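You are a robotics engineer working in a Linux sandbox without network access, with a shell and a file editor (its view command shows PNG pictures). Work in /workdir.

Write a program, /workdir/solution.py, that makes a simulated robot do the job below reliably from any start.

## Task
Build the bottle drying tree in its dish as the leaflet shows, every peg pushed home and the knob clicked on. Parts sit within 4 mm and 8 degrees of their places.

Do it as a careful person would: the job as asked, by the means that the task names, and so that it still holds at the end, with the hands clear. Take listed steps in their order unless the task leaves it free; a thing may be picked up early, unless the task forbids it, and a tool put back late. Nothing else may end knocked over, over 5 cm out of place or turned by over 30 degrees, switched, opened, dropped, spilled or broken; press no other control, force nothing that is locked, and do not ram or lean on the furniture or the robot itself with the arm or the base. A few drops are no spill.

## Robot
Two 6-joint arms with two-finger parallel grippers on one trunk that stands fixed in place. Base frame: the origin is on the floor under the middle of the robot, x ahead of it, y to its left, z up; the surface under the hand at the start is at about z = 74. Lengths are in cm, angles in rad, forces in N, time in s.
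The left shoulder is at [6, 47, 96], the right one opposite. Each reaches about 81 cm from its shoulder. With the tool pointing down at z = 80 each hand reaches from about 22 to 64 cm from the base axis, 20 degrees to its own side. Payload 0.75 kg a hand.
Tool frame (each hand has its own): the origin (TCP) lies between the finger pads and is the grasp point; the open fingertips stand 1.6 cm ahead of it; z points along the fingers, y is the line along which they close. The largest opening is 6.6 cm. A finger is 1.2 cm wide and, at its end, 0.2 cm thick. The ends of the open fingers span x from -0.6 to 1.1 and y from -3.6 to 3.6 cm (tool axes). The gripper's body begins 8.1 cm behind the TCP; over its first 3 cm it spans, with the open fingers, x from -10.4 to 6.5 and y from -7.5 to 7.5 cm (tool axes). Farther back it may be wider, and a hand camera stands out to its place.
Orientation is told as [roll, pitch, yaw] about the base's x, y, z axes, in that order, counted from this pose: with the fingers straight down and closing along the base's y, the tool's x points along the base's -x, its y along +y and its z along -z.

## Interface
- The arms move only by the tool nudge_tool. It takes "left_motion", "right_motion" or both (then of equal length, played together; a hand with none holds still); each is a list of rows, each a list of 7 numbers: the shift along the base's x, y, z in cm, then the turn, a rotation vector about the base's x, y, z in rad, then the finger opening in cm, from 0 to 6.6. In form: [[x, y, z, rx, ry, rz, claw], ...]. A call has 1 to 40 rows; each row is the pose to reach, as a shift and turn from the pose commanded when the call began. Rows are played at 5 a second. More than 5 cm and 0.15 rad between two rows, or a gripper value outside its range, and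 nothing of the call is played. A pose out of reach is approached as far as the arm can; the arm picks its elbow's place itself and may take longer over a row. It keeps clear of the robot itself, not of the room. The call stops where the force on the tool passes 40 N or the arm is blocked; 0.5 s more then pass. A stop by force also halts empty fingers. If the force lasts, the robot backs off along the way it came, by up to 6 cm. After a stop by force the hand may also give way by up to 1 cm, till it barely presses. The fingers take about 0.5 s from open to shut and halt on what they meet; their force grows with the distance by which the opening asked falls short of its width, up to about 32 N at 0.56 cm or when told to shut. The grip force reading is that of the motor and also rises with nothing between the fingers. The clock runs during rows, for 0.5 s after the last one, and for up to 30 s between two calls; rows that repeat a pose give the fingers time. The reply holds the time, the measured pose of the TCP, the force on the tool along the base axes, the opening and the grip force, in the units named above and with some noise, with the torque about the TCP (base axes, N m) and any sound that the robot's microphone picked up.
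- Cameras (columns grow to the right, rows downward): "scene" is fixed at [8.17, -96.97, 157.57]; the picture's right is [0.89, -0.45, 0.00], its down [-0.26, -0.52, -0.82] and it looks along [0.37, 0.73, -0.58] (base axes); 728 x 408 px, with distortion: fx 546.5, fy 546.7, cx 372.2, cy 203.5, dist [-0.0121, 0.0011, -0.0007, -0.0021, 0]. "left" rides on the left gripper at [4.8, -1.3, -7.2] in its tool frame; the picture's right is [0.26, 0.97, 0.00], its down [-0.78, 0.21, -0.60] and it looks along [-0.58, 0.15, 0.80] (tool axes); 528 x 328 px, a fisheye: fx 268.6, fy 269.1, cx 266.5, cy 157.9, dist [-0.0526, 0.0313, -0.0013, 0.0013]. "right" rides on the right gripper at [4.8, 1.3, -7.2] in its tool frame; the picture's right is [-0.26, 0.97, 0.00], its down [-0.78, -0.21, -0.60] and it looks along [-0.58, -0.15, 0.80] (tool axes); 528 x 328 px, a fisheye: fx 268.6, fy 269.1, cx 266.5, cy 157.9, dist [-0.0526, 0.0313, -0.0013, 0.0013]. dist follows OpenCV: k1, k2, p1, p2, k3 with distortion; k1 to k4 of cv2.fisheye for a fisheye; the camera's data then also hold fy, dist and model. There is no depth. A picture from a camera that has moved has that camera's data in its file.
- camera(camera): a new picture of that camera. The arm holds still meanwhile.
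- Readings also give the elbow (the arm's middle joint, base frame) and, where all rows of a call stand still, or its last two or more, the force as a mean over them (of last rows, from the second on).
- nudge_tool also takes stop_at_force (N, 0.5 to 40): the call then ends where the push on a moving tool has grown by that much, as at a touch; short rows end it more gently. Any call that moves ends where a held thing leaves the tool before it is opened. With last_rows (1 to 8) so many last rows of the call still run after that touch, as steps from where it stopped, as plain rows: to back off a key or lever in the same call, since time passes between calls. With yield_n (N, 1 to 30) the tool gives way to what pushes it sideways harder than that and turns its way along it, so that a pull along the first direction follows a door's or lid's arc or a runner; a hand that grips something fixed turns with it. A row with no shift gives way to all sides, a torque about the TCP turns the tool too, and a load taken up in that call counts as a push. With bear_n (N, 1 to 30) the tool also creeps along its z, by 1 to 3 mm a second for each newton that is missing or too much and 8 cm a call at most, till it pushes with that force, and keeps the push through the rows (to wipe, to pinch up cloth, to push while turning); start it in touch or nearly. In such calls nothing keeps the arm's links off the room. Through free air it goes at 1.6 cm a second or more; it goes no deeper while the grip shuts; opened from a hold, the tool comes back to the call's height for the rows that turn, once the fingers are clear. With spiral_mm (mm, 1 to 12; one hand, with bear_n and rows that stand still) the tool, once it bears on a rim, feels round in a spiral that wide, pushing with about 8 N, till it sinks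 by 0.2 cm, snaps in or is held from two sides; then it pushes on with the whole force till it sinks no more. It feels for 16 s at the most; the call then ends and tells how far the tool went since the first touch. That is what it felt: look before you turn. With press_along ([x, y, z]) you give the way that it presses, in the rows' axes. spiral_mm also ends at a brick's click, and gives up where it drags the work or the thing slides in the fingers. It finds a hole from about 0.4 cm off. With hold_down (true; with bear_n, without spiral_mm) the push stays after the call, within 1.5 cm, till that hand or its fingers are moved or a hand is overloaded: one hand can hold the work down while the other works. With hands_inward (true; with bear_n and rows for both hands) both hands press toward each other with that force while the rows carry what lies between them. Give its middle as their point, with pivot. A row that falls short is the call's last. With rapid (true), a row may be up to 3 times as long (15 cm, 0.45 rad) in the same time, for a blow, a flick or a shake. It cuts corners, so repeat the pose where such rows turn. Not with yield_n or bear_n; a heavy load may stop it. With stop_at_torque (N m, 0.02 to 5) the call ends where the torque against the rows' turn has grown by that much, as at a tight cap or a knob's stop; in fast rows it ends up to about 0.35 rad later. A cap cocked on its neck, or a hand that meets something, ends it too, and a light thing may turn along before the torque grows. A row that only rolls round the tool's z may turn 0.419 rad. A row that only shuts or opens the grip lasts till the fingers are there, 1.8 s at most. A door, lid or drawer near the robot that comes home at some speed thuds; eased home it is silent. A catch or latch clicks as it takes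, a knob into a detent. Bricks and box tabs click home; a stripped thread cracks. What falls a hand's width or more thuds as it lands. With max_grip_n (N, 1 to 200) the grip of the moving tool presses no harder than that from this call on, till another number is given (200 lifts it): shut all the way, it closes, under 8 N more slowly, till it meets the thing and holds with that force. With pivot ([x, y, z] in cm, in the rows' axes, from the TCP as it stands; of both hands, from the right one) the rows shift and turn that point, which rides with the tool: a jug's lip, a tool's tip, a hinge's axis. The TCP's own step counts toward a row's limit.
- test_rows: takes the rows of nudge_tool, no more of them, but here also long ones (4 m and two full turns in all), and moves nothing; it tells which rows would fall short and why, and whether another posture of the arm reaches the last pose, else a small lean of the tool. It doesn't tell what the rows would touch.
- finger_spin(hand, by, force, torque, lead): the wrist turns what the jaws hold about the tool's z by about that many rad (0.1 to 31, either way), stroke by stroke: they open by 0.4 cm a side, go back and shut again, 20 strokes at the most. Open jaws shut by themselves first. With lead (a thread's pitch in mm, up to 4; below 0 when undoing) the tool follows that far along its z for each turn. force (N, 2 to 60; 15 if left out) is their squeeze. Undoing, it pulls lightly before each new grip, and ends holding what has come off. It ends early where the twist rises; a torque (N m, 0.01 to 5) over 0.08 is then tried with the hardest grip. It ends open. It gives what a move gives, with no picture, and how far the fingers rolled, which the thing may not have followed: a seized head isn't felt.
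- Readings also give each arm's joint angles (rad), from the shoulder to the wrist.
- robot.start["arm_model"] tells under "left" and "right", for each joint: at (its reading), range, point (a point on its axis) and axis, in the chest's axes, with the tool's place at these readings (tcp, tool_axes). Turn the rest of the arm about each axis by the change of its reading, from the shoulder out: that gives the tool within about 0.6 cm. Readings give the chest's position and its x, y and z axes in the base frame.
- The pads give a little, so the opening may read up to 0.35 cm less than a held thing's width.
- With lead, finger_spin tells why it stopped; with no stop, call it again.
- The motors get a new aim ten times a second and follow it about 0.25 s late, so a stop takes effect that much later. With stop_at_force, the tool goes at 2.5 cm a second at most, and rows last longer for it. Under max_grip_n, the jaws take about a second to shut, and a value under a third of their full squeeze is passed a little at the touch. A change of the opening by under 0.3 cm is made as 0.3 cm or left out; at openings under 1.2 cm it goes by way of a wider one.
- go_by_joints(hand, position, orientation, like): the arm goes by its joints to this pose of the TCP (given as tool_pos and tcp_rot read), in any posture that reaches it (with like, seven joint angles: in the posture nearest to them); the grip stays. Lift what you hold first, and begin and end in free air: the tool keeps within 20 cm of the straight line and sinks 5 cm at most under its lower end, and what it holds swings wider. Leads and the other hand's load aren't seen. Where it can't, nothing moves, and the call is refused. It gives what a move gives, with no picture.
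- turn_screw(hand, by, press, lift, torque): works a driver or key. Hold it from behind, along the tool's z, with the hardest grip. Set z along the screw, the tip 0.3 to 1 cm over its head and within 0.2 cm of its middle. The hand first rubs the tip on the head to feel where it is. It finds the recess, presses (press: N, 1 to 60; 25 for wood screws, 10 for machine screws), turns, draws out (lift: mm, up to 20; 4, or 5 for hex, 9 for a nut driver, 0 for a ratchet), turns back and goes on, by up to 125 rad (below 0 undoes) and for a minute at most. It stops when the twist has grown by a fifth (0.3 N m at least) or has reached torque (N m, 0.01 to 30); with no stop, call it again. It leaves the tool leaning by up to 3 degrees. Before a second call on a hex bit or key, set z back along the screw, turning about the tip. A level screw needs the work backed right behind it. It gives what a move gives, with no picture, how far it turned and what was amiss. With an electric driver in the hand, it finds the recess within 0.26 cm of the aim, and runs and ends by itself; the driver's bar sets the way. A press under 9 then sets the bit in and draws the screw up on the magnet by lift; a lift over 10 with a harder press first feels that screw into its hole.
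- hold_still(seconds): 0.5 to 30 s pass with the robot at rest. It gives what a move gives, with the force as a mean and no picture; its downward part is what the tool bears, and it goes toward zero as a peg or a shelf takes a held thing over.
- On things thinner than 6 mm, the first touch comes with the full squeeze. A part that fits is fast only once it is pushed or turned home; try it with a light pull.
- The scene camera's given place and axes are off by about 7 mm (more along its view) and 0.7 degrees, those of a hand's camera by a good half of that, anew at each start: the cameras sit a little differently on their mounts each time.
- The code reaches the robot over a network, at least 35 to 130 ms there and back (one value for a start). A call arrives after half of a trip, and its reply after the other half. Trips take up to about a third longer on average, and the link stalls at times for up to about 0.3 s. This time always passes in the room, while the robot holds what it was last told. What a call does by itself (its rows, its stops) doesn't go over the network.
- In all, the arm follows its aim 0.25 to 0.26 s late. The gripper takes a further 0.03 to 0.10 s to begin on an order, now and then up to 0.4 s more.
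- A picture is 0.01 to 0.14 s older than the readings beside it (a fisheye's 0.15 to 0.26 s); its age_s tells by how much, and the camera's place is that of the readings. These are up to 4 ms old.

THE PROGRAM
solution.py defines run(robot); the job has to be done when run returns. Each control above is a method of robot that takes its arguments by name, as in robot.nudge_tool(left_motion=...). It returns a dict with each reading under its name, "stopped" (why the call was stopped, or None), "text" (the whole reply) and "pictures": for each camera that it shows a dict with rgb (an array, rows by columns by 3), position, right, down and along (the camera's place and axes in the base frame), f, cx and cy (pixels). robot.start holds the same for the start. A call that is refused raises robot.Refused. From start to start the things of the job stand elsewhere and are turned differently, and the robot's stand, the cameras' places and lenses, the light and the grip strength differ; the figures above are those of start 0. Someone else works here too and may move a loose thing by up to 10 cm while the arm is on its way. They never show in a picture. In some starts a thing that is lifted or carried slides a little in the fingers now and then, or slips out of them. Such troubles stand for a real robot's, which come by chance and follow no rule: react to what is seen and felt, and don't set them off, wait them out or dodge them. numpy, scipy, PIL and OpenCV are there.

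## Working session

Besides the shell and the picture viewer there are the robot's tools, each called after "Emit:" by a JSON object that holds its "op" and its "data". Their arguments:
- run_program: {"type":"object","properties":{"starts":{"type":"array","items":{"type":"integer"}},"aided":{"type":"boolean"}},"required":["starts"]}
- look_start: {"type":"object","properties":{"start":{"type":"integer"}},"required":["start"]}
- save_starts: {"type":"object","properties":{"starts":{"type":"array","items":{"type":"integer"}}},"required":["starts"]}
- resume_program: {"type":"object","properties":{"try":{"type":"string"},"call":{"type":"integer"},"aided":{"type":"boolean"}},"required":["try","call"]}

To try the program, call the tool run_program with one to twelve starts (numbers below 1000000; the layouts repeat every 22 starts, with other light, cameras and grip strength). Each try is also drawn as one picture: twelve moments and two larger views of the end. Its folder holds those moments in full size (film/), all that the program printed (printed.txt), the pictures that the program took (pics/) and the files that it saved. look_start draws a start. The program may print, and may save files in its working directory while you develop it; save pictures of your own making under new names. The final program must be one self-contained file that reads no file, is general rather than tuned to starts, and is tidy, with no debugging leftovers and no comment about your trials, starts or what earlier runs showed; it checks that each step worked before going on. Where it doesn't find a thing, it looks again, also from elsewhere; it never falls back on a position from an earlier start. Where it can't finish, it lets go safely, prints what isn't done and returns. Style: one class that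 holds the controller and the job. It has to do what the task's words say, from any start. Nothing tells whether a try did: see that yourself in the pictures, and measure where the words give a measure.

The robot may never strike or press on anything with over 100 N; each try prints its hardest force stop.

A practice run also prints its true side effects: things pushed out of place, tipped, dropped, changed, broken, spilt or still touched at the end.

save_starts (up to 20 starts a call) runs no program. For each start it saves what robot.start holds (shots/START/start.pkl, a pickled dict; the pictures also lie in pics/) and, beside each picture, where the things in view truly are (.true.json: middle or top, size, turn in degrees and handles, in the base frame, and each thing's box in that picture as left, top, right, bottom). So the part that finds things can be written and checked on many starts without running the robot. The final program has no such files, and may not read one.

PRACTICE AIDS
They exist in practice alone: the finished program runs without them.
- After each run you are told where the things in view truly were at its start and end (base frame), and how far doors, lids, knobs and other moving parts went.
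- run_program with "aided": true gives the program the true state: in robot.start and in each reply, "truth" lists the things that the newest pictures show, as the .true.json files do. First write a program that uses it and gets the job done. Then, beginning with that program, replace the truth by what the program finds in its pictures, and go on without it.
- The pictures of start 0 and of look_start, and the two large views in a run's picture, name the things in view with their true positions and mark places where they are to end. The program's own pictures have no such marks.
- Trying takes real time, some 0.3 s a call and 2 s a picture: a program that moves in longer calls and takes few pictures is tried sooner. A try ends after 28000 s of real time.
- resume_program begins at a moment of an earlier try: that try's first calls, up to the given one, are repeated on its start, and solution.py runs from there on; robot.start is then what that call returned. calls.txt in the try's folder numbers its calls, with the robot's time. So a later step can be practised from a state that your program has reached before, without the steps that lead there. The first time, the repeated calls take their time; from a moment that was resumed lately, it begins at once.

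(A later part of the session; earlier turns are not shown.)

Emit:
{"op": "run_program", "data": {"starts": [5,6,13,15,16,17,18,19], "aided": true}}

```text
start 5: the program ran to its end; ended at 1105 s after 606 calls; force stops 0; side effects: none; picture: runs/034_start5/film.png
truly, at the start (base frame, cm): bottle tree dish middle [47.3, 0.3, 77.1], turned -90.0 degrees; bottle tree hub middle [51.2, 22.4, 78.5], turned -1.0 degrees; bottle peg middle [36.2, 28.8, 79.1], turned -90.0 degrees; bottle peg middle [44.7, 28.8, 79.1], turned -90.0 degrees; bottle peg middle [53.2, 28.9, 79.1], turned -90.0 degrees; bottle peg middle [36.2, 34.8, 79.1], turned -90.0 degrees; bottle tree hub middle [51.8, -17.1, 78.5], turned -90.0 degrees; bottle peg middle [44.7, 34.8, 79.1], turned -90.0 degrees; bottle peg middle [53.2, 34.9, 79.1], turned -90.0 degrees; bottle peg middle [36.3, -28.2, 79.1], turned -90.0 degrees; bottle peg middle [44.8, -28.2, 79.1], turned -90.0 degrees; bottle tree hub middle [31.5, 17.1, 78.5], turned -41.0 degrees; bottle peg middle [53.3, -28.1, 79.1], turned -90.0 degrees; bottle peg middle [36.3, -34.2, 79.1], turned -90.0 degrees; bottle peg middle [44.8, -34.2, 79.1], turned -90.0 degrees; bottle peg middle [53.3, -34.1, 79.1], turned -90.0 degrees
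truly, at the end (base frame, cm): bottle tree dish middle [46.2, 3.0, 77.1], turned -89.0 degrees; bottle tree hub middle [46.2, 3.0, 86.5], turned -136.0 degrees; bottle peg middle [50.8, 3.1, 82.6], turned 26.0 degrees; bottle peg middle [46.1, 7.6, 82.6], turned 119.0 degrees; bottle peg middle [42.9, 6.3, 88.0], turned -174.0 degrees; bottle peg middle [50.8, 2.9, 93.4], turned 89.0 degrees; bottle tree hub middle [46.2, 3.0, 81.1], turned -89.0 degrees; bottle peg middle [49.5, 6.2, 88.0], turned 134.0 degrees; bottle peg middle [46.3, 7.6, 93.4], turned 179.0 degrees; bottle peg middle [41.5, 2.9, 82.6], turned 6.0 degrees; bottle peg middle [46.3, -1.7, 82.6], turned -35.0 degrees; bottle tree hub middle [46.2, 3.0, 91.9], turned -91.0 degrees; bottle peg middle [41.6, 3.1, 93.4], turned 104.0 degrees; bottle peg middle [49.4, -0.3, 88.0], turned -120.0 degrees; bottle peg middle [42.9, -0.3, 88.0], turned -45.0 degrees; bottle peg middle [46.1, -1.6, 93.4], turned -116.0 degrees
The drying tree is built.

start 6: the program ran to its end; ended at 1162 s after 629 calls; force stops 0; side effects: none; picture: runs/034_start6/film.png
truly, at the start (base frame, cm): bottle tree dish middle [42.7, -12.4, 77.1], turned -90.0 degrees; bottle tree hub middle [42.2, 8.7, 78.5], turned -17.0 degrees; bottle peg middle [31.7, 16.1, 79.1], turned -90.0 degrees; bottle peg middle [40.2, 16.1, 79.1], turned -90.0 degrees; bottle peg middle [48.7, 16.1, 79.1], turned -90.0 degrees; bottle peg middle [31.7, 22.1, 79.1], turned -90.0 degrees; bottle tree hub middle [38.6, -32.7, 78.5], turned -82.0 degrees; bottle peg middle [40.2, 22.1, 79.1], turned -90.0 degrees; bottle peg middle [48.7, 22.1, 79.1], turned -90.0 degrees; bottle peg middle [31.6, -40.9, 79.1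], turned -90.0 degrees; bottle peg middle [40.1, -40.9, 79.1], turned -90.0 degrees; bottle tree hub middle [26.1, -3.9, 78.5], turned 36.0 degrees; bottle peg middle [48.6, -40.9, 79.1], turned -90.0 degrees; bottle peg middle [31.6, -46.9, 79.1], turned -90.0 degrees; bottle peg middle [40.1, -46.9, 79.1], turned -90.0 degrees; bottle peg middle [48.6, -46.9, 79.1], turned -90.0 degrees
truly, at the end (base frame, cm): bottle tree dish middle [41.5, -10.2, 77.1], turned -86.0 degrees; bottle tree hub middle [41.4, -10.2, 81.1], turned -88.0 degrees; bottle peg middle [44.7, -6.8, 88.0], turned 69.0 degrees; bottle peg middle [38.1, -6.9, 88.0], turned -137.0 degrees; bottle peg middle [46.1, -10.2, 93.4], turned 126.0 degrees; bottle peg middle [41.4, -5.6, 93.4], turned 179.0 degrees; bottle tree hub middle [41.4, -10.2, 86.5], turned -135.0 degrees; bottle peg middle [41.2, -5.5, 82.6], turned 145.0 degrees; bottle peg middle [36.8, -10.4, 82.6], turned -126.0 degrees; bottle peg middle [41.4, -14.8, 93.4], turned 85.0 degrees; bottle tree hub middle [41.4, -10.2, 91.9], turned -180.0 degrees; bottle peg middle [38.2, -13.5, 88.0], turned -45.0 degrees; bottle peg middle [36.8, -10.2, 93.4], turned -91.0 degrees; bottle peg middle [46.1, -10.0, 82.6], turned 92.0 degrees; bottle peg middle [44.8, -13.4, 88.0], turned -22.0 degrees; teal stopper cup middle [41.5, -10.2, 96.2], turned 45.0 degrees
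The drying tree is built.

start 13: the program ran to its end; ended at 1048 s after 573 calls; force stops 0; side effects: none; picture: runs/034_start13/film.png
truly, at the start (base frame, cm): bottle tree dish middle [37.0, -1.0, 77.1], turned -90.0 degrees; bottle tree hub middle [39.6, 15.2, 78.5], turned -114.0 degrees; bottle peg middle [26.0, 27.5, 79.1], turned -90.0 degrees; bottle peg middle [34.5, 27.5, 79.1], turned -90.0 degrees; bottle peg middle [43.0, 27.5, 79.1], turned -90.0 degrees; bottle peg middle [26.0, 33.5, 79.1], turned -90.0 degrees; bottle tree hub middle [41.5, -18.5, 78.5], turned -90.0 degrees; bottle peg middle [34.5, 33.5, 79.1], turned -90.0 degrees; bottle peg middle [43.0, 33.5, 79.1], turned -90.0 degrees; bottle peg middle [26.0, -29.5, 79.1], turned -90.0 degrees; bottle peg middle [34.5, -29.5, 79.1], turned -90.0 degrees; bottle tree hub middle [23.4, 18.9, 78.5], turned 15.0 degrees; bottle peg middle [43.0, -29.5, 79.1], turned -90.0 degrees; bottle peg middle [26.0, -35.5, 79.1], turned -90.0 degrees; bottle peg middle [34.5, -35.5, 79.1], turned -90.0 degrees; bottle peg middle [43.0, -35.5, 79.1], turned -90.0 degrees
truly, at the end (base frame, cm): bottle tree dish middle [36.7, -1.3, 77.1], turned -87.0 degrees; bottle tree hub middle [36.7, -1.3, 81.1], turned -179.0 degrees; bottle peg middle [41.3, -1.6, 93.4], turned 18.0 degrees; bottle peg middle [36.6, 3.3, 82.6], turned 112.0 degrees; bottle peg middle [36.9, 3.3, 93.4], turned -169.0 degrees; bottle tree hub middle [36.7, -1.3, 91.9], turned 87.0 degrees; bottle peg middle [40.0, 1.9, 88.0], turned 112.0 degrees; bottle peg middle [41.3, -1.2, 82.6], turned 90.0 degrees; bottle peg middle [36.4, -5.9, 93.4], turned -38.0 degrees; bottle peg middle [33.3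, -4.5, 88.0], turned -83.0 degrees; bottle tree hub middle [36.7, -1.3, 86.5], turned -46.0 degrees; bottle peg middle [33.4, 2.0, 88.0], turned 79.0 degrees; bottle peg middle [32.0, -1.0, 93.4], turned -94.0 degrees; bottle peg middle [32.0, -1.4, 82.6], turned -88.0 degrees; teal stopper cup middle [36.7, -1.3, 96.2], turned -138.0 degrees; carrying knob middle [36.7, -1.3, 99.0], turned 139.0 degrees
The drying tree is built.

start 15: the program ran to its end; ended at 1193 s after 646 calls; force stops 0; side effects: none; picture: runs/034_start15/film.png
truly, at the start (base frame, cm): bottle tree dish middle [50.6, -1.0, 77.1], turned -97.0 degrees; bottle tree hub middle [61.6, 15.8, 78.5], turned -93.0 degrees; bottle peg middle [46.1, 28.3, 79.1], turned -90.0 degrees; bottle peg middle [54.6, 28.3, 79.1], turned -90.0 degrees; bottle peg middle [63.1, 28.4, 79.1], turned -90.0 degrees; bottle peg middle [46.1, 34.3, 79.1], turned -90.0 degrees; bottle tree hub middle [61.9, -17.6, 78.5], turned -90.0 degrees; bottle peg middle [54.6, 34.3, 79.1], turned -90.0 degrees; bottle peg middle [63.1, 34.4, 79.1], turned -90.0 degrees; bottle peg middle [46.4, -28.7, 79.1], turned -90.0 degrees; bottle peg middle [54.9, -28.7, 79.1], turned -90.0 degrees; bottle tree hub middle [45.8, 16.2, 78.5], turned -89.0 degrees; bottle peg middle [63.4, -28.6, 79.1], turned -90.0 degrees; bottle peg middle [46.5, -34.7, 79.1], turned -90.0 degrees; bottle peg middle [55.0, -34.7, 79.1], turned -90.0 degrees; bottle peg middle [63.5, -34.6, 79.1], turned -90.0 degrees
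truly, at the end (base frame, cm): bottle tree dish middle [47.3, -3.9, 77.1], turned -93.0 degrees; bottle tree hub middle [47.3, -3.9, 81.1], turned -94.0 degrees; bottle peg middle [42.6, -3.6, 82.6], turned -161.0 degrees; bottle peg middle [50.9, -1.0, 88.0], turned -63.0 degrees; bottle peg middle [51.8, -4.4, 93.4], turned 97.0 degrees; bottle peg middle [44.3, -0.3, 88.0], turned -141.0 degrees; bottle tree hub middle [47.2, -3.9, 91.9], turned -96.0 degrees; bottle peg middle [47.6, 0.7, 82.6], turned 86.0 degrees; bottle peg middle [47.7, 0.7, 93.4], turned -94.0 degrees; bottle peg middle [51.9, -4.3, 82.6], turned 49.0 degrees; bottle peg middle [43.6, -6.8, 88.0], turned 140.0 degrees; bottle tree hub middle [47.3, -3.9, 86.5], turned -51.0 degrees; bottle peg middle [42.6, -3.5, 93.4], turned -110.0 degrees; bottle peg middle [50.2, -7.5, 88.0], turned 39.0 degrees; bottle peg middle [46.9, -8.6, 82.6], turned 109.0 degrees; bottle peg middle [46.7, -8.5, 93.4], turned -124.0 degrees
The drying tree is built.

start 16: the program ran to its end; ended at 1264 s after 677 calls; force stops 0; side effects: none; picture: runs/034_start16/film.png
truly, at the start (base frame, cm): bottle tree dish middle [51.9, -11.1, 77.1], turned -90.0 degrees; bottle tree hub middle [56.3, 6.4, 78.5], turned -90.0 degrees; bottle peg middle [40.7, 17.3, 79.1], turned -90.0 degrees; bottle peg middle [49.2, 17.4, 79.1], turned -90.0 degrees; bottle peg middle [57.7, 17.5, 79.1], turned -90.0 degrees; bottle peg middle [40.7, 23.3, 79.1], turned -90.0 degrees; bottle tree hub middle [56.7, -32.4, 78.5], turned 106.0 degrees; bottle peg middle [49.2, 23.4, 79.1], turned -90.0 degrees; bottle peg middle [57.7, 23.5, 79.1], turned -90.0 degrees; bottle peg middle [41.2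, -39.7, 79.1], turned -90.0 degrees; bottle peg middle [49.7, -39.6, 79.1], turned -90.0 degrees; bottle tree hub middle [46.5, 4.7, 78.5], turned 11.0 degrees; bottle peg middle [58.2, -39.5, 79.1], turned -90.0 degrees; bottle peg middle [41.2, -45.7, 79.1], turned -90.0 degrees; bottle peg middle [49.7, -45.6, 79.1], turned -90.0 degrees; bottle peg middle [58.2, -45.5, 79.1], turned -90.0 degrees
truly, at the end (base frame, cm): bottle tree dish middle [48.4, -10.0, 77.1], turned -89.0 degrees; bottle tree hub middle [48.4, -10.0, 81.1], turned -178.0 degrees; bottle peg middle [44.9, -7.0, 88.0], turned -88.0 degrees; bottle peg middle [48.2, -5.3, 82.6], turned -52.0 degrees; bottle peg middle [48.0, -5.3, 93.4], turned -55.0 degrees; bottle peg middle [45.4, -13.5, 88.0], turned -42.0 degrees; bottle tree hub middle [48.4, -10.0, 91.9], turned -176.0 degrees; bottle peg middle [43.8, -10.2, 82.6], turned -90.0 degrees; bottle peg middle [43.8, -10.3, 93.4], turned 39.0 degrees; bottle peg middle [51.9, -13.0, 88.0], turned 49.0 degrees; bottle peg middle [51.5, -6.5, 88.0], turned 139.0 degrees; bottle tree hub middle [48.4, -10.0, 86.5], turned 49.0 degrees; bottle peg middle [48.7, -14.6, 93.4], turned -139.0 degrees; bottle peg middle [53.1, -9.8, 82.6], turned 25.0 degrees; bottle peg middle [48.6, -14.6, 82.6], turned -66.0 degrees; bottle peg middle [53.0, -9.6, 93.4], turned -123.0 degrees
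The drying tree is built.

start 17: the program ran to its end; ended at 1211 s after 668 calls; force stops 0; side effects: none; picture: runs/034_start17/film.png
truly, at the start (base frame, cm): bottle tree dish middle [47.0, -11.0, 77.1], turned -90.0 degrees; bottle tree hub middle [44.5, 9.8, 78.5], turned 36.0 degrees; bottle peg middle [36.0, 17.5, 79.1], turned -90.0 degrees; bottle peg middle [44.5, 17.5, 79.1], turned -90.0 degrees; bottle peg middle [53.0, 17.5, 79.1], turned -90.0 degrees; bottle peg middle [36.0, 23.5, 79.1], turned -90.0 degrees; bottle tree hub middle [51.5, -28.5, 78.5], turned -90.0 degrees; bottle peg middle [44.5, 23.5, 79.1], turned -90.0 degrees; bottle peg middle [53.0, 23.5, 79.1], turned -90.0 degrees; bottle peg middle [36.0, -39.5, 79.1], turned -90.0 degrees; bottle peg middle [44.5, -39.5, 79.1], turned -90.0 degrees; bottle tree hub middle [30.6, 3.3, 78.5], turned 48.0 degrees; bottle peg middle [53.0, -39.5, 79.1], turned -90.0 degrees; bottle peg middle [36.0, -45.5, 79.1], turned -90.0 degrees; bottle peg middle [44.5, -45.5, 79.1], turned -90.0 degrees; bottle peg middle [53.0, -45.5, 79.1], turned -90.0 degrees
truly, at the end (base frame, cm): bottle tree dish middle [46.0, -8.2, 77.1], turned -94.0 degrees; bottle tree hub middle [46.0, -8.2, 81.1], turned -4.0 degrees; bottle peg middle [46.2, -3.6, 93.4], turned 179.0 degrees; bottle peg middle [41.4, -7.9, 82.6], turned -94.0 degrees; bottle peg middle [41.3, -8.0, 93.4], turned 73.0 degrees; bottle peg middle [49.4, -5.1, 88.0], turned 95.0 degrees; bottle tree hub middle [46.0, -8.2, 91.9], turned 177.0 degrees; bottle peg middle [46.3, -3.6, 82.6], turned 136.0 degrees; bottle peg middle [42.9, -4.8, 88.0], turned 11.0 degrees; bottle peg middle [50.6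, -8.4, 93.4], turned 88.0 degrees; bottle peg middle [50.6, -8.5, 82.6], turned 50.0 degrees; bottle tree hub middle [46.0, -8.2, 86.5], turned 42.0 degrees; bottle peg middle [45.8, -12.9, 93.4], turned -67.0 degrees; bottle peg middle [42.6, -11.3, 88.0], turned -46.0 degrees; bottle peg middle [49.1, -11.6, 88.0], turned 42.0 degrees; teal stopper cup middle [46.0, -8.2, 96.2], turned -138.0 degrees
The drying tree is built.

start 18: the program ran to its end; ended at 1292 s after 695 calls; force stops 0; side effects: none; picture: runs/034_start18/film.png
truly, at the start (base frame, cm): bottle tree dish middle [51.9, -10.1, 77.1], turned -91.0 degrees; bottle tree hub middle [51.0, 7.7, 78.5], turned 83.0 degrees; bottle peg middle [41.3, 18.6, 79.1], turned -91.0 degrees; bottle peg middle [49.8, 18.4, 79.1], turned -91.0 degrees; bottle peg middle [58.3, 18.3, 79.1], turned -91.0 degrees; bottle peg middle [41.4, 24.6, 79.1], turned -91.0 degrees; bottle tree hub middle [56.1, -27.7, 78.5], turned -91.0 degrees; bottle peg middle [49.9, 24.4, 79.1], turned -91.0 degrees; bottle peg middle [58.4, 24.3, 79.1], turned -91.0 degrees; bottle peg middle [40.4, -38.4, 79.1], turned -91.0 degrees; bottle peg middle [48.9, -38.6, 79.1], turned -91.0 degrees; bottle tree hub middle [37.9, 10.1, 78.5], turned 45.0 degrees; bottle peg middle [57.4, -38.7, 79.1], turned -91.0 degrees; bottle peg middle [40.4, -44.4, 79.1], turned -91.0 degrees; bottle peg middle [48.9, -44.6, 79.1], turned -91.0 degrees; bottle peg middle [57.4, -44.7, 79.1], turned -91.0 degrees
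truly, at the end (base frame, cm): bottle tree dish middle [49.2, -8.0, 77.1], turned -93.0 degrees; bottle tree hub middle [49.1, -8.0, 81.1], turned -4.0 degrees; bottle peg middle [44.5, -7.7, 82.6], turned -164.0 degrees; bottle peg middle [52.6, -5.0, 88.0], turned -51.0 degrees; bottle peg middle [44.5, -7.6, 93.4], turned -119.0 degrees; bottle peg middle [46.1, -4.5, 88.0], turned -152.0 degrees; bottle tree hub middle [49.1, -8.1, 91.9], turned -96.0 degrees; bottle peg middle [49.4, -3.4, 82.6], turned -66.0 degrees; bottle peg middle [49.6, -3.4, 93.4], turned -150.0 degrees; bottle peg middle [45.6, -11.1, 88.0], turned -51.0 degrees; bottle peg middle [48.8, -12.7, 82.6], turned -41.0 degrees; bottle tree hub middle [49.1, -8.1, 86.5], turned 41.0 degrees; bottle peg middle [53.8, -8.6, 93.4], turned 24.0 degrees; bottle peg middle [53.8, -8.3, 82.6], turned 86.0 degrees; bottle peg middle [48.6, -12.7, 93.4], turned 137.0 degrees; teal stopper cup middle [49.2, -8.1, 96.2], turned -51.0 degrees
The drying tree is built.

start 19: the program ran to its end; ended at 1208 s after 627 calls; force stops 0; side effects: none; picture: runs/034_start19/film.png
truly, at the start (base frame, cm): bottle tree dish middle [47.3, 2.6, 77.1], turned 10.0 degrees; bottle tree hub middle [60.5, 22.0, 78.5], turned 141.0 degrees; bottle peg middle [46.0, 32.5, 79.1], turned -90.0 degrees; bottle peg middle [54.5, 32.5, 79.1], turned -90.0 degrees; bottle peg middle [63.0, 32.5, 79.1], turned -90.0 degrees; bottle peg middle [46.0, 38.5, 79.1], turned -90.0 degrees; bottle tree hub middle [61.4, -15.9, 78.5], turned -76.0 degrees; bottle peg middle [54.5, 38.5, 79.1], turned -90.0 degrees; bottle peg middle [63.0, 38.5, 79.1], turned -90.0 degrees; bottle peg middle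 [46.0, -24.5, 79.1], turned -90.0 degrees; bottle peg middle [54.5, -24.5, 79.1], turned -90.0 degrees; bottle tree hub middle [44.6, 19.7, 78.5], turned 161.0 degrees; bottle peg middle [63.0, -24.5, 79.1], turned -90.0 degrees; bottle peg middle [46.0, -30.5, 79.1], turned -90.0 degrees; bottle peg middle [54.5, -30.5, 79.1], turned -90.0 degrees; bottle peg middle [63.0, -30.5, 79.1], turned -90.0 degrees
truly, at the end (base frame, cm): bottle tree dish middle [44.3, 2.9, 77.1], turned 7.0 degrees; bottle tree hub middle [44.3, 2.9, 86.5], turned 54.0 degrees; bottle peg middle [43.6, 7.5, 82.6], turned 117.0 degrees; bottle peg middle [40.6, 5.7, 88.0], turned 119.0 degrees; bottle peg middle [39.7, 2.2, 93.4], turned -69.0 degrees; bottle peg middle [48.9, 3.5, 82.6], turned 98.0 degrees; bottle tree hub middle [44.3, 2.9, 81.1], turned -82.0 degrees; bottle peg middle [47.1, 6.6, 88.0], turned 107.0 degrees; bottle peg middle [43.6, 7.4, 93.4], turned -137.0 degrees; bottle peg middle [48.0, 0.1, 88.0], turned 40.0 degrees; bottle tree hub middle [44.3, 2.9, 91.9], turned -82.0 degrees; bottle peg middle [48.9, 3.5, 93.4], turned 86.0 degrees; bottle peg middle [39.7, 2.3, 82.6], turned -81.0 degrees; bottle peg middle [41.5, -0.8, 88.0], turned 73.0 degrees; bottle peg middle [45.0, -1.7, 93.4], turned 34.0 degrees; teal stopper cup middle [44.3, 2.9, 96.2], turned 53.0 degrees
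The drying tree is built.
```

```bash
cd /workdir; ls; grep -E "TROUBLE|LOST|DOWN|END|!!|PROUD|press False" runs/034_start*/dev.txt | cut -c1-200 | head -60; wc -l src/*
```

```text
__pycache__
a1.py
an1.py
base.py
build.sh
cal1.py
cal2.py
cal3.py
cal4.pkl
cal4.py
cal5.py
cal6.py
cal7.py
cal8.py
cal9.py
d1.txt
d2.txt
dry.py
e1.py
e2.py
e3.py
e4.py
ed.py
geo.py
kin.py
layouts.py
old
ov
ov.py
p1.py
p2.py
ph.py
ph1.pkl
ph1.txt
ph2.pkl
ph2.txt
ph3.py
pics
rp.py
runs
shots
solution.py
src
st1.py
start0
t.py
t1.py
t2.py
t3.py
v
vis.py
x.py
x1.py
x2.py
x3.py
x4.py
x5.py
x6.py
x7.py
x8.py
x9.py
xl.py
runs/034_start13/dev.txt:[141]   press False (-0.08 -0.02 1.82)(0.13 -0.28 2.00) -> 6N (-0.00 0.05 -0.03)(0.48 -0.20 1.93)
runs/034_start13/dev.txt:[564]   !! None snap
runs/034_start13/dev.txt:[573] END t=1048 real 2342 {} pegs 12 proud max 0.04 z(81.1 86.5 91.9) true yaws -87 -179 -46 87 dish moved 0.4 3
runs/034_start15/dev.txt:[224] TROUBLE the hub is not where it was step/add_part/take/expect
runs/034_start15/dev.txt:[456]   press False (-0.01 -0.06 1.79)(0.16 -0.12 1.92) -> 6N (0.08 -0.17 1.15)(0.12 -0.23 1.91)
runs/034_start15/dev.txt:[637]   !! None snap
runs/034_start15/dev.txt:[646] END t=1192 real 2626 {} pegs 12 proud max 0.04 z(81.1 86.5 91.9) true yaws -93 -94 -51 -96 dish moved 4.4 4
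runs/034_start16/dev.txt:[404]   press False (0.15 0.10 1.83)(0.28 0.10 2.05) -> 6N (0.25 0.08 1.27)(0.20 0.04 1.98)
runs/034_start16/dev.txt:[668]   !! None snap
runs/034_start16/dev.txt:[677] END t=1264 real 2708 {} pegs 12 proud max 0.04 z(81.1 86.5 91.9) true yaws -89 -178 49 -176 dish moved 3.7 1
runs/034_start17/dev.txt:[323]   press False (-0.16 0.06 1.97)(-0.11 -0.15 1.85) -> 6N (-0.21 0.33 1.89)(-0.19 -0.18 1.38)
runs/034_start17/dev.txt:[332]   press False (0.04 0.03 1.93)(-0.12 -0.05 1.29) -> 6N (0.09 0.28 1.84)(-0.24 -0.14 1.01)
runs/034_start17/dev.txt:[362]   seat peg11(-0.01 0.01 0.13) peg4(0.02 -0.00 0.42) PROUD 
runs/034_start17/dev.txt:[644]   press False (0.04 0.22 1.59) -> 6N (-0.08 0.11 1.57)
runs/034_start17/dev.txt:[659]   !! None snap
runs/034_start17/dev.txt:[668] END t=1211 real 2777 {} pegs 12 proud max 0.04 z(81.1 86.5 91.9) true yaws -94 -4 42 177 dish moved 3.0 -4
runs/034_start18/dev.txt:[294]   press False (0.08 0.19 1.92)(0.07 0.02 2.07) -> 6N (0.49 0.28 1.78)(0.06 -0.06 1.38)
runs/034_start18/dev.txt:[303]   press False (0.08 0.03 1.85)(0.03 -0.01 1.33) -> 6N (0.28 0.06 1.78)(0.12 -0.01 1.20)
runs/034_start18/dev.txt:[313]   press False (0.21 0.03 1.83)(0.11 -0.01 1.28) -> 9N (0.76 -0.12 1.59)(0.09 0.07 0.77)
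runs/034_start18/dev.txt:[324]   press False (0.23 0.09 2.04)(0.03 0.06 0.82) -> 9N (0.80 -0.06 1.63)(0.07 -0.00 0.11)
runs/034_start18/dev.txt:[686]   !! None snap
runs/034_start18/dev.txt:[695] END t=1292 real 3011 {} pegs 12 proud max 0.05 z(81.1 86.5 91.9) true yaws -93 -4 41 -96 dish moved 3.4 -2
runs/034_start19/dev.txt:[433]   press False (0.07 -0.09 1.98)(0.08 -0.34 1.83) -> 6N (-0.02 0.19 1.59)(0.50 -0.39 1.67)
runs/034_start19/dev.txt:[618]   !! None snap
runs/034_start19/dev.txt:[627] END t=1208 real 2514 {} pegs 12 proud max 0.00 z(81.1 86.5 91.9) true yaws 7 -82 54 -82 dish moved 3.0 -3
runs/034_start5/dev.txt:[597]   !! None snap
runs/034_start5/dev.txt:[606] END t=1105 real 2441 {} pegs 12 proud max 0.03 z(81.1 86.5 91.9) true yaws -89 -89 -136 -91 dish moved 2.9 1
runs/034_start6/dev.txt:[620]   !! None snap
runs/034_start6/dev.txt:[629] END t=1162 real 2580 {} pegs 12 proud max 0.06 z(81.1 86.5 91.9) true yaws -86 -88 -135 -180 dish moved 2.5 4
   357 src/00_head.py
   236 src/10_arms.py
   160 src/15_room.py
   387 src/20_eyes.py
   222 src/25_survey.py
   328 src/30_hands.py
   129 src/35_plans.py
   135 src/40_job.py
   152 src/dev.py
     6 src/zz_run.py
  2112 total
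```

```bash
cd /workdir; cat build.sh; cat src/00_head.py
```

```text
#!/bin/bash
cd /workdir; if [ -z "$1" ]; then cat src/[0-9]*.py src/zz_run.py > solution.py; else cat src/[0-9]*.py src/dev.py "$@" > solution.py; fi; python3 -m py_compile solution.py
"""Builds the bottle drying tree: three hubs with four pegs each, the cup and the knob.

Lengths are in cm, angles in rad and forces in N. Poses are 4 x 4 matrices in the base frame.
"""
from itertools import product
from types import SimpleNamespace as Record

import cv2
import numpy as np
from scipy.spatial.distance import cdist
from scipy.spatial.transform import Rotation

HANDS = ("left", "right")
UP = np.array([0.0, 0.0, 1.0])
FINGERS_DOWN = np.diag([-1.0, 1.0, -1.0])
QUARTER = np.pi / 2
STILL = np.eye(4)

# The arms.
JOINT_SIGN = {"left": -1.0, "right": 1.0}
UPPER_ARM = np.array([5.955, 0.0, 30.0])
FOREARM = 30.0
HAND_LENGTH = 19.97
JOINT_LOW = np.array([-3.0, -1.75, 0.5, -2.95, 0.16, -2.95])
JOINT_HIGH = np.array([3.0, 1.17, 3.0, 2.95, 2.12, 2.95])
DEAD_BAND = np.array([0.006, 0.012, 0.010, 0.002, 0.005, 0.006])
DITHER = DEAD_BAND * [1, 1, -1, 1, 1, 1]
TREMBLE = (1.3, 1.3, -1.2, -1.2, 1.0, 1.0, -0.8, -0.8, 0.0)
TRIM_GAIN = np.array([0.5, 0.5, 0.45, 0.3, 0.4, 0.3])
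SAG = np.array([0.0, 4.2e-4, 2.8e-4, 1e-3, 0.0, 0.0])
STIFFNESS = np.array([7000, 26000, 22000, 3000, 7500, 2000])
NO_PUSH = np.zeros(3)
OPEN = 6.6
PAD = np.array([0.3, 0.0, 0.8])

# The room that things take up, as balls (x, y, z, radius).
FINGER_BALLS = np.array([(0, 0.1, 1.3, 0.35), (0.75, 0.1, 1.3, 0.35), (-0.2, 0.3, 0.3, 0.45), (0.7, 0.3, 0.3, 0.45),
                         (-0.5, 0.7, -1, 0.7), (0.7, 0.7, -1, 0.7), (-0.8, 1.2, -2.4, 0.9), (0.8, 1.2, -2.4, 0.9),
                         (-0.8, 3, -4.3, 1.4), (0.8, 3, -4.3, 1.4), (-1, 1.4, -4.5, 1.3), (1, 1.4, -4.5, 1.3),
                         (0, 2.4, -6.8, 2.5)])
BODY_BALLS = np.array([(0, -4.5, -10.2, 3), (0, 4.5, -10.2, 3), (0, 0, -11.5, 4), (4.7, -1, -9, 2.3), (4.7, 1, -9, 2.3),
                       (-7.8, 0, -10.2, 3), (-4.5, 0, -12, 3.3), (0, 0, -16, 3.8)])
PLATFORM = np.array([18.2, 83.3])
LEAFLET_SLANT = 0.45

# The kit.
BOARD = 75.0
POST_HALF = 0.8
POST_HEIGHT = 1.62
DISH_SEAT = 2.6
HUB_SEAT = 5.38
CUP_SEAT = 3.5
SOCKET_SLANT = 0.715
SOCKET_MOUTH = np.array([3.21, 0.0, 3.42])
PEG_LENGTH = 8.2
PEG_COLLAR = 2.3
SOCKET_DEPTH = 1.9
HOLE_HALF = 0.85
STACK = ("dish", "hub", "hub", "hub", "cup", "knob")

# How each kind is handled: the height at which it is gripped, with which leans of the hand and which opening, the
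# width that the grip then reads, and how far the hand backs off; the way that the part goes onto its seat, and
# the pushes for that.
LEANS = (0.0, 0.17, 0.35, 0.5, 0.65, 0.8, 1.0)
STROKE_LEANS = LEANS + (0.73, 0.87)
FALLEN_LEANS = (0.65, 0.8, 1.0, 1.15, 1.3, 1.45)
LYING = 0.7
KIT = {
    "dish": Record(count=1),
    "peg": Record(count=12, height=4.1, leans=LEANS[:4], opening=3.2, width=1.05, retreat=7.0,
                  way=2.0, pushes=range(3, 25, 3)),
    "hub": Record(count=3, height=6.65, leans=LEANS, opening=2.9, width=1.49, retreat=4.5,
                  way=1.6, pushes=(0, 2, 4)),
    "cup": Record(count=1, height=4.1, leans=LEANS, opening=2.6, width=0.85, retreat=4.5,
                  way=1.6, pushes=(0, 2, 4)),
    "knob": Record(count=1, height=2.3, leans=LEANS, opening=4.4, width=2.87, retreat=5.0,
                   way=1.3, pushes=range(3, 34, 3)),
    "holder": Record(count=12),
}
ENTERED = 0.24
FIRM = 0.7
HOME = 0.3
KEY_PLAY = 0.05
RISE = (0.0, 0.6, 1.0)
PAIR_HEADINGS = np.radians(np.arange(60, 121, 10))
PEG_SPINS = np.linspace(-1.2, 1.2, 7)
PLAY = {"hub": [0.006, 0.006, 0.035, 0.05, 0.05, 0.02], "cup": [0.006, 0.006, 0.001, 0.05, 0.05, 0.02],
        "peg": [0.015, 0.015, 0.001, 0.04, 0.04, 0.1], "knob": [0.015, 0.015, 0.001, 0.04, 0.04, 0.1]}
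# The tries at a seat: how far aside each one aims, and the push under which the part has to enter.
FEELERS = (((0, 0), 6), ((0, 0), 6), ((0, 0), 9), ((0.22, 0), 9), ((-0.22, 0), 9), ((0, 0.22), 9), ((0, -0.22), 9),
           ((0, 0), 15))


def unit(v):
    v = np.asarray(v, float)
    return v / np.linalg.norm(v)


def sideways(vector, direction):
    return np.linalg.norm(np.cross(vector, direction))


def turn(vector):
    return cv2.Rodrigues(np.asarray(vector, float))[0]


def turn_of(matrix):
    return Rotation.from_matrix(matrix).as_rotvec()


def about_y(angle):
    c, s = np.cos(angle), np.sin(angle)
    return np.array([[c, 0.0, s], [0.0, 1.0, 0.0], [-s, 0.0, c]])


def about_z(angle):
    c, s = np.cos(angle), np.sin(angle)
    return np.array([[c, -s, 0.0], [s, c, 0.0], [0.0, 0.0, 1.0]])


def pose(rotation=np.eye(3), place=(0.0, 0.0, 0.0)):
    frame = np.eye(4)
    frame[:3, :3], frame[:3, 3] = rotation, place
    return frame


def inverse(frame):
    return pose(frame[:3, :3].T, -frame[:3, :3].T @ frame[:3, 3])


def carry(frame, points):
    return np.asarray(points, float) @ frame[:3, :3].T + frame[:3, 3]


def shifted(frame, shift):
    return pose(frame[:3, :3], frame[:3, 3] + shift)


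def nudged(frame, twist):
    """The frame turned about its own origin by twist[:3] and shifted by twist[3:]."""
    return pose(turn(twist[:3]) @ frame[:3, :3], frame[:3, 3] + twist[3:])


def twist_between(start, end):
    return np.r_[turn_of(end[:3, :3] @ start[:3, :3].T), end[:3, 3] - start[:3, 3]]


def heading(frame):
    return np.arctan2(frame[1, 0], frame[0, 0])


def tilt_of(frame):
    return np.arccos(np.clip(frame[2, 2], -1, 1))


def wrapped(angle, period=2 * np.pi):
    return (angle + period / 2) % period - period / 2


def hand_turn(yaw, lean=0.0):
    """Fingers down, then leant to point outwards along the heading yaw."""
    return about_z(yaw) @ about_y(-lean) @ FINGERS_DOWN


def raised(frame, height):
    """The frame shifted along its own z."""
    return shifted(frame, frame[:3, 2] * height)


def spun(frame, angle):
    """The frame turned about its own z."""
    return frame @ pose(about_z(angle))


def swing_about(frame, angle):
    """The motion that turns things about the plumb line through a frame's origin."""
    return pose(about_z(angle), frame[:3, 3] - about_z(angle) @ frame[:3, 3])


def hold_on(kind, lean):
    """The tool's pose in the frame of a part that it grips; a hub is gripped by the flats of its post."""
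    yaw, ahead = (QUARTER / 2, 0.35 * lean) if kind == "hub" else (0.0, 0.0)
    return pose(hand_turn(yaw, lean), about_z(yaw) @ [ahead, 0, KIT[kind].height] - hand_turn(yaw, lean) @ PAD)


def lever(arm):
    """The matrix that gives the twist at the end of a lever arm from that at its root."""
    return np.block([[np.eye(3), np.zeros((3, 3))], [np.cross(np.eye(3), arm).T, np.eye(3)]])


def both(rotation):
    """The matrix that turns both halves of a twist."""
    return np.kron(np.eye(2), rotation)


def fan(doubt, step):
    """Angles to either side that cover a doubt."""
    angles = np.arange(0, min(3 * doubt, 0.8) + 1e-6, step)
    return np.r_[-angles[:0:-1], angles]


def placed(frame, balls):
    return np.c_[carry(frame, balls[:, :3]), balls[:, 3]]


def gap_between(balls, others):
    return (cdist(balls[:, :3], others[:, :3]) - balls[:, 3:] - others[:, 3]).min(initial=np.inf)


def shadowed(points, balls):
    """Which points lie in or behind one of the balls, seen from the origin."""
    ranges = np.linalg.norm(points, axis=1)[:, None]
    ahead = points @ balls[:, :3].T / ranges
    return ((ahead > 0) & (ahead < ranges) & ((balls[:, :3] ** 2).sum(1) - ahead ** 2 < balls[:, 3] ** 2)).any(1)


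def ring(count, radius, height, size):
    return [(radius * np.cos(a), radius * np.sin(a), height, size) for a in np.arange(count) * 2 * np.pi / count]


def lathe(profile, rings, outlines, frame=np.eye(4), dome=None):
    """A solid of revolution; rings and outlines number the corners and sides that show as edges.

    A dome on its top is given by its radius, its rise, its middle's height and the latitude at which it begins.
    """
    if dome:
        radius, rise, height, first = dome
        profile = profile + [(radius * np.cos(a), height + rise * np.sin(a)) for a in np.linspace(first, QUARTER, 20)]
    profile = np.array(profile, float)
    low = profile[:, 1].min() - 0.1
    polygon = np.vstack([profile, profile[::-1] * [-1, 1]])
    cells = np.round((polygon + [0.2, -low]) * 50).astype(np.int32)
    section = np.zeros((cells[:, 1].max() + 5, cells[:, 0].max() + 5), np.uint8)
    cv2.fillPoly(section, [cells], 1)
    section = cv2.erode(section, np.ones((3, 3), np.uint8))[:, 10:] > 0
    return Record(round=True, profile=profile, rings=rings, outlines=outlines, frame=frame, dome=dome,
                  low=low, section=section)


def square_post(height, yaw):
    return Record(round=False, frame=pose(about_z(yaw), UP * height))


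def contains(solid, points):
    x, y, z = np.moveaxis(carry(inverse(solid.frame), points), -1, 0)
    if solid.round:
        rows, columns = solid.section.shape
        return solid.section[np.clip(((z - solid.low) * 50 + 0.5).astype(int), 0, rows - 1),
                             np.minimum((np.hypot(x, y) * 50 + 0.5).astype(int), columns - 1)]
    side = np.maximum(abs(x), abs(y))
    return ((side < POST_HALF - 0.02) & (z > -0.1) & (z < POST_HEIGHT - 0.02)
            & (side + z < POST_HALF + POST_HEIGHT - 0.18))


def edges(solid, eye, step):
    """Points on the creases of a solid and on its outline from the eye, with their tangents."""
    eye = carry(inverse(solid.frame), eye)
    points, tangents = [], []

    def line(a, b, tangent):
        count = max(1, int(np.linalg.norm(b - a) / step))
        points.append(a + (np.arange(count)[:, None] + 0.5) / count * (b - a))
        tangents.append(np.tile(tangent, (count, 1)))

    if solid.round:
        for r, z in solid.profile[list(solid.rings)]:
            a = np.linspace(0, 2 * np.pi, int(np.clip(2 * np.pi * r / step, 10, 140)), endpoint=False)
            points.append(np.c_[r * np.cos(a), r * np.sin(a), np.full(len(a), z)])
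            tangents.append(np.c_[-np.sin(a), np.cos(a), np.zeros(len(a))])
        for k in solid.outlines:
            (r0, z0), (r1, z1) = solid.profile[k:k + 2]
            out, up = unit([z1 - z0, r0 - r1])
            cosine = (out * r0 + up * (z0 - eye[2])) / (out * np.hypot(*eye[:2]) + 1e-9)
            if abs(cosine) < 0.97:
                for side in (-1, 1):
                    spin = about_z(np.arctan2(eye[1], eye[0]) + side * np.arccos(cosine))
                    line(spin @ [r0, 0, z0], spin @ [r1, 0, z1], spin @ [-up, 0, out])
        if solid.dome:
            radius, rise, height, first = solid.dome
            scale = np.array([radius, radius, rise])
            sight = (eye - height * UP) / scale
            a = np.linspace(0, 2 * np.pi, int(2 * np.pi * radius / step), endpoint=False)
            spokes = np.c_[np.cos(a), np.sin(a)] @ np.linalg.svd(sight[None])[2][1:]
            rim = sight / (sight @ sight) + spokes * np.sqrt(max(1 - 1 / (sight @ sight), 0))
            points.append((rim * scale + height * UP)[rim[:, 2] > np.sin(first)])
            tangents.append(np.cross(unit(sight), spokes)[rim[:, 2] > np.sin(first)] * scale / radius)
    else:
        h, top, neck = POST_HALF, POST_HALF - 0.15, POST_HEIGHT - 0.15
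        for k in range(4):
            spin = about_z(k * QUARTER)
            for a, b in (([h, -h, 0], [h, h, 0]), ([h, h, 0], [h, h, neck]),
                         ([h, -h, neck], [h, h, neck]),
                         ([top, -top, POST_HEIGHT], [top, top, POST_HEIGHT])):
                line(spin @ a, spin @ b, unit(spin @ b - spin @ a))
    if not points:
        return np.zeros((0, 3)), np.zeros((0, 3))
    return carry(solid.frame, np.vstack(points)), np.vstack(tangents) @ solid.frame[:3, :3].T


def hole_edges(_):
    """Points round the square hole in a cup's underside, with their tangents."""
    side = np.c_[np.full(12, HOLE_HALF), np.linspace(-0.7, 0.7, 12), np.zeros(12)]
    spins = [about_z(k * QUARTER) for k in range(4)]
    return np.vstack([side @ spin.T for spin in spins]), np.repeat([spin[:, 1] for spin in spins], 12, axis=0)


def socket_frame(k):
    """The mouth of a hub's socket in the hub's frame, z pointing out of it."""
    return pose(about_z(k * QUARTER)) @ pose(about_y(SOCKET_SLANT), SOCKET_MOUTH)


SHAPES = {
    "dish": [lathe([(0, 0), (8.6, 0), (9.48, 2.31), (8.96, 2.31), (8.05, 0.79), (3.0, 0.79), (2.03, DISH_SEAT),
                    (0, DISH_SEAT)], (2, 3, 4, 5, 6), (1, 5)), square_post(DISH_SEAT, 0.0)],
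    "hub": [lathe([(0, 0), (1.7, 0), (1.7, HUB_SEAT - 0.03), (0, HUB_SEAT - 0.03)], (1, 2), (1,)),
            square_post(HUB_SEAT, QUARTER / 2)]
           + [lathe([(0, -3), (0.92, -3), (0.92, 0), (0.61, 0), (0.61, -2), (0, -2)], (2, 3), (1,),
                    socket_frame(k)) for k in range(4)],
    "peg": [lathe([(0, 0), (0.56, 0), (0.56, PEG_COLLAR), (0.875, PEG_COLLAR), (0.875, 2.6), (0.6, 2.6)],
                  (1, 3, 4), (1, 5), dome=(0.6, 0.6, PEG_LENGTH - 0.6, 0))],
    "holder": [lathe([(0.7, 0), (1.07, 0), (1.07, 1.55), (0.7, 1.55), (0.7, 0)], (1, 2), (1,))],
    "cup": [lathe([(0, 0), (1.7, 0), (1.7, 1.9), (2.7, 2.0), (2.98, 3.78), (2.72, 3.78), (2.48, 2.22), (0.49, 2.22),
                   (0.49, 4.7), (0.4, 4.8), (0, 4.8)], (1, 4, 5, 6, 7, 9), (1, 3, 7))],
    "knob": [lathe([(0, 0), (0.99, 0), (0.99, 1.37)], (1,), (1,), dome=(1.5, 1.255, 2.31, -0.85))],
}

BALLS = {
    "dish": np.array(ring(32, 8.6, 1.4, 1.1) + [(0, 0, 1.2, 2.4), (0, 0, 3.3, 1.1)]),
    "hub": np.array(ring(4, 2.8, 2.95, 1.15) + [(0, 0, 1.5, 1.8), (0, 0, 3.8, 1.8), (0, 0, 6.1, 1.1)]),
    "peg": np.array([(0, 0, z, 0.65) for z in np.linspace(0.6, 7.6, 9)] + [(0, 0, 2.45, 0.85)]),
    "holder": np.array([(0, 0, 0.8, 1.25)]),
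    "cup": np.array(ring(10, 2.2, 3.0, 0.9) + [(0, 0, 1.4, 1.8), (0, 0, 4.2, 0.65)]),
    "knob": np.array([(0, 0, 0.9, 1.1), (0, 0, 2.2, 1.5)]),
}

# Seeing.
WOBBLE = 0.002
GAMMA = 2.2
GAZE = unit([-0.25, 0.0, 1.0])
SIGHT_STEPS = np.r_[0.08, 0.16, 0.26, np.arange(0.4, 4, 0.14), np.arange(4, 19, 0.3)]
BOUNDS = {"dish": (1.5, 9.5), "hub": (3.5, 4.2), "peg": (4.1, 4.3), "holder": (0.8, 1.4), "cup": (2.6, 3.4),
          "knob": (1.9, 2.2)}
FOOTPRINT = {"dish": 9.4, "hub": 3.2, "peg": 1.1, "holder": 1.1, "cup": 2.6, "knob": 1.4}
COLOUR = {"dish": "red", "hub": "red", "peg": "pale", "cup": "teal", "knob": "pale"}
CONVINCING = 0.72
# How a standing part and a fallen one stand out: rings (height, radius) within it, and the gap to a ring around it.
STANDING = {"dish": ([(1.0, 7.5), (1.0, 4.0)], 3.5), "hub": ([(1.0, 1.2), (3.0, 1.2), (5.0, 1.2)], 3.5),
            "cup": ([(3.6, 2.2), (2.5, 1.0)], 1.6), "knob": ([(2.3, 0.9)], 1.3),
            "peg": ([(3.0, 0.2), (4.5, 0.2), (6.0, 0.2), (7.5, 0.2)], 1.1)}
FALLEN = {"hub": ([(2.5, 1.2)], 3.8), "cup": ([(2.3, 1.2)], 2.8), "knob": ([(1.3, 0.8)], 1.8), "peg": ([(0.7, 0.2)], 1.1)}
# The tilts in which a part comes to rest, be it on its side or across the board's edge.
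TILTS = {"hub": (1.15, 2.1), "cup": (0.37, 1.1, 1.4), "knob": (1.35,), "peg": (0.0, 1.62)}
CIRCUIT = ((0.0, 0.2, 21), (0.8, 0.4, 16), (-0.6, 0.5, 14), (0.2, 0.0, 12))
DISH_GUESSES = ((46, 0), (38, 8), (38, -8), (54, 8), (54, -8))
BOARD_SPOTS = ((45, -30), (45, 30), (30, -14), (30, 14), (54, -16), (54, 16), (28, 0), (32, -34), (32, 34),
               (56, -36), (56, 36), (42, -14), (42, 14), (60, 0), (22, -20), (22, 20), (44, -44), (44, 44))
SHOW_PLACES = np.array(list(product((30, 37), (-8, 0, 8), (104, 110))), float)
```

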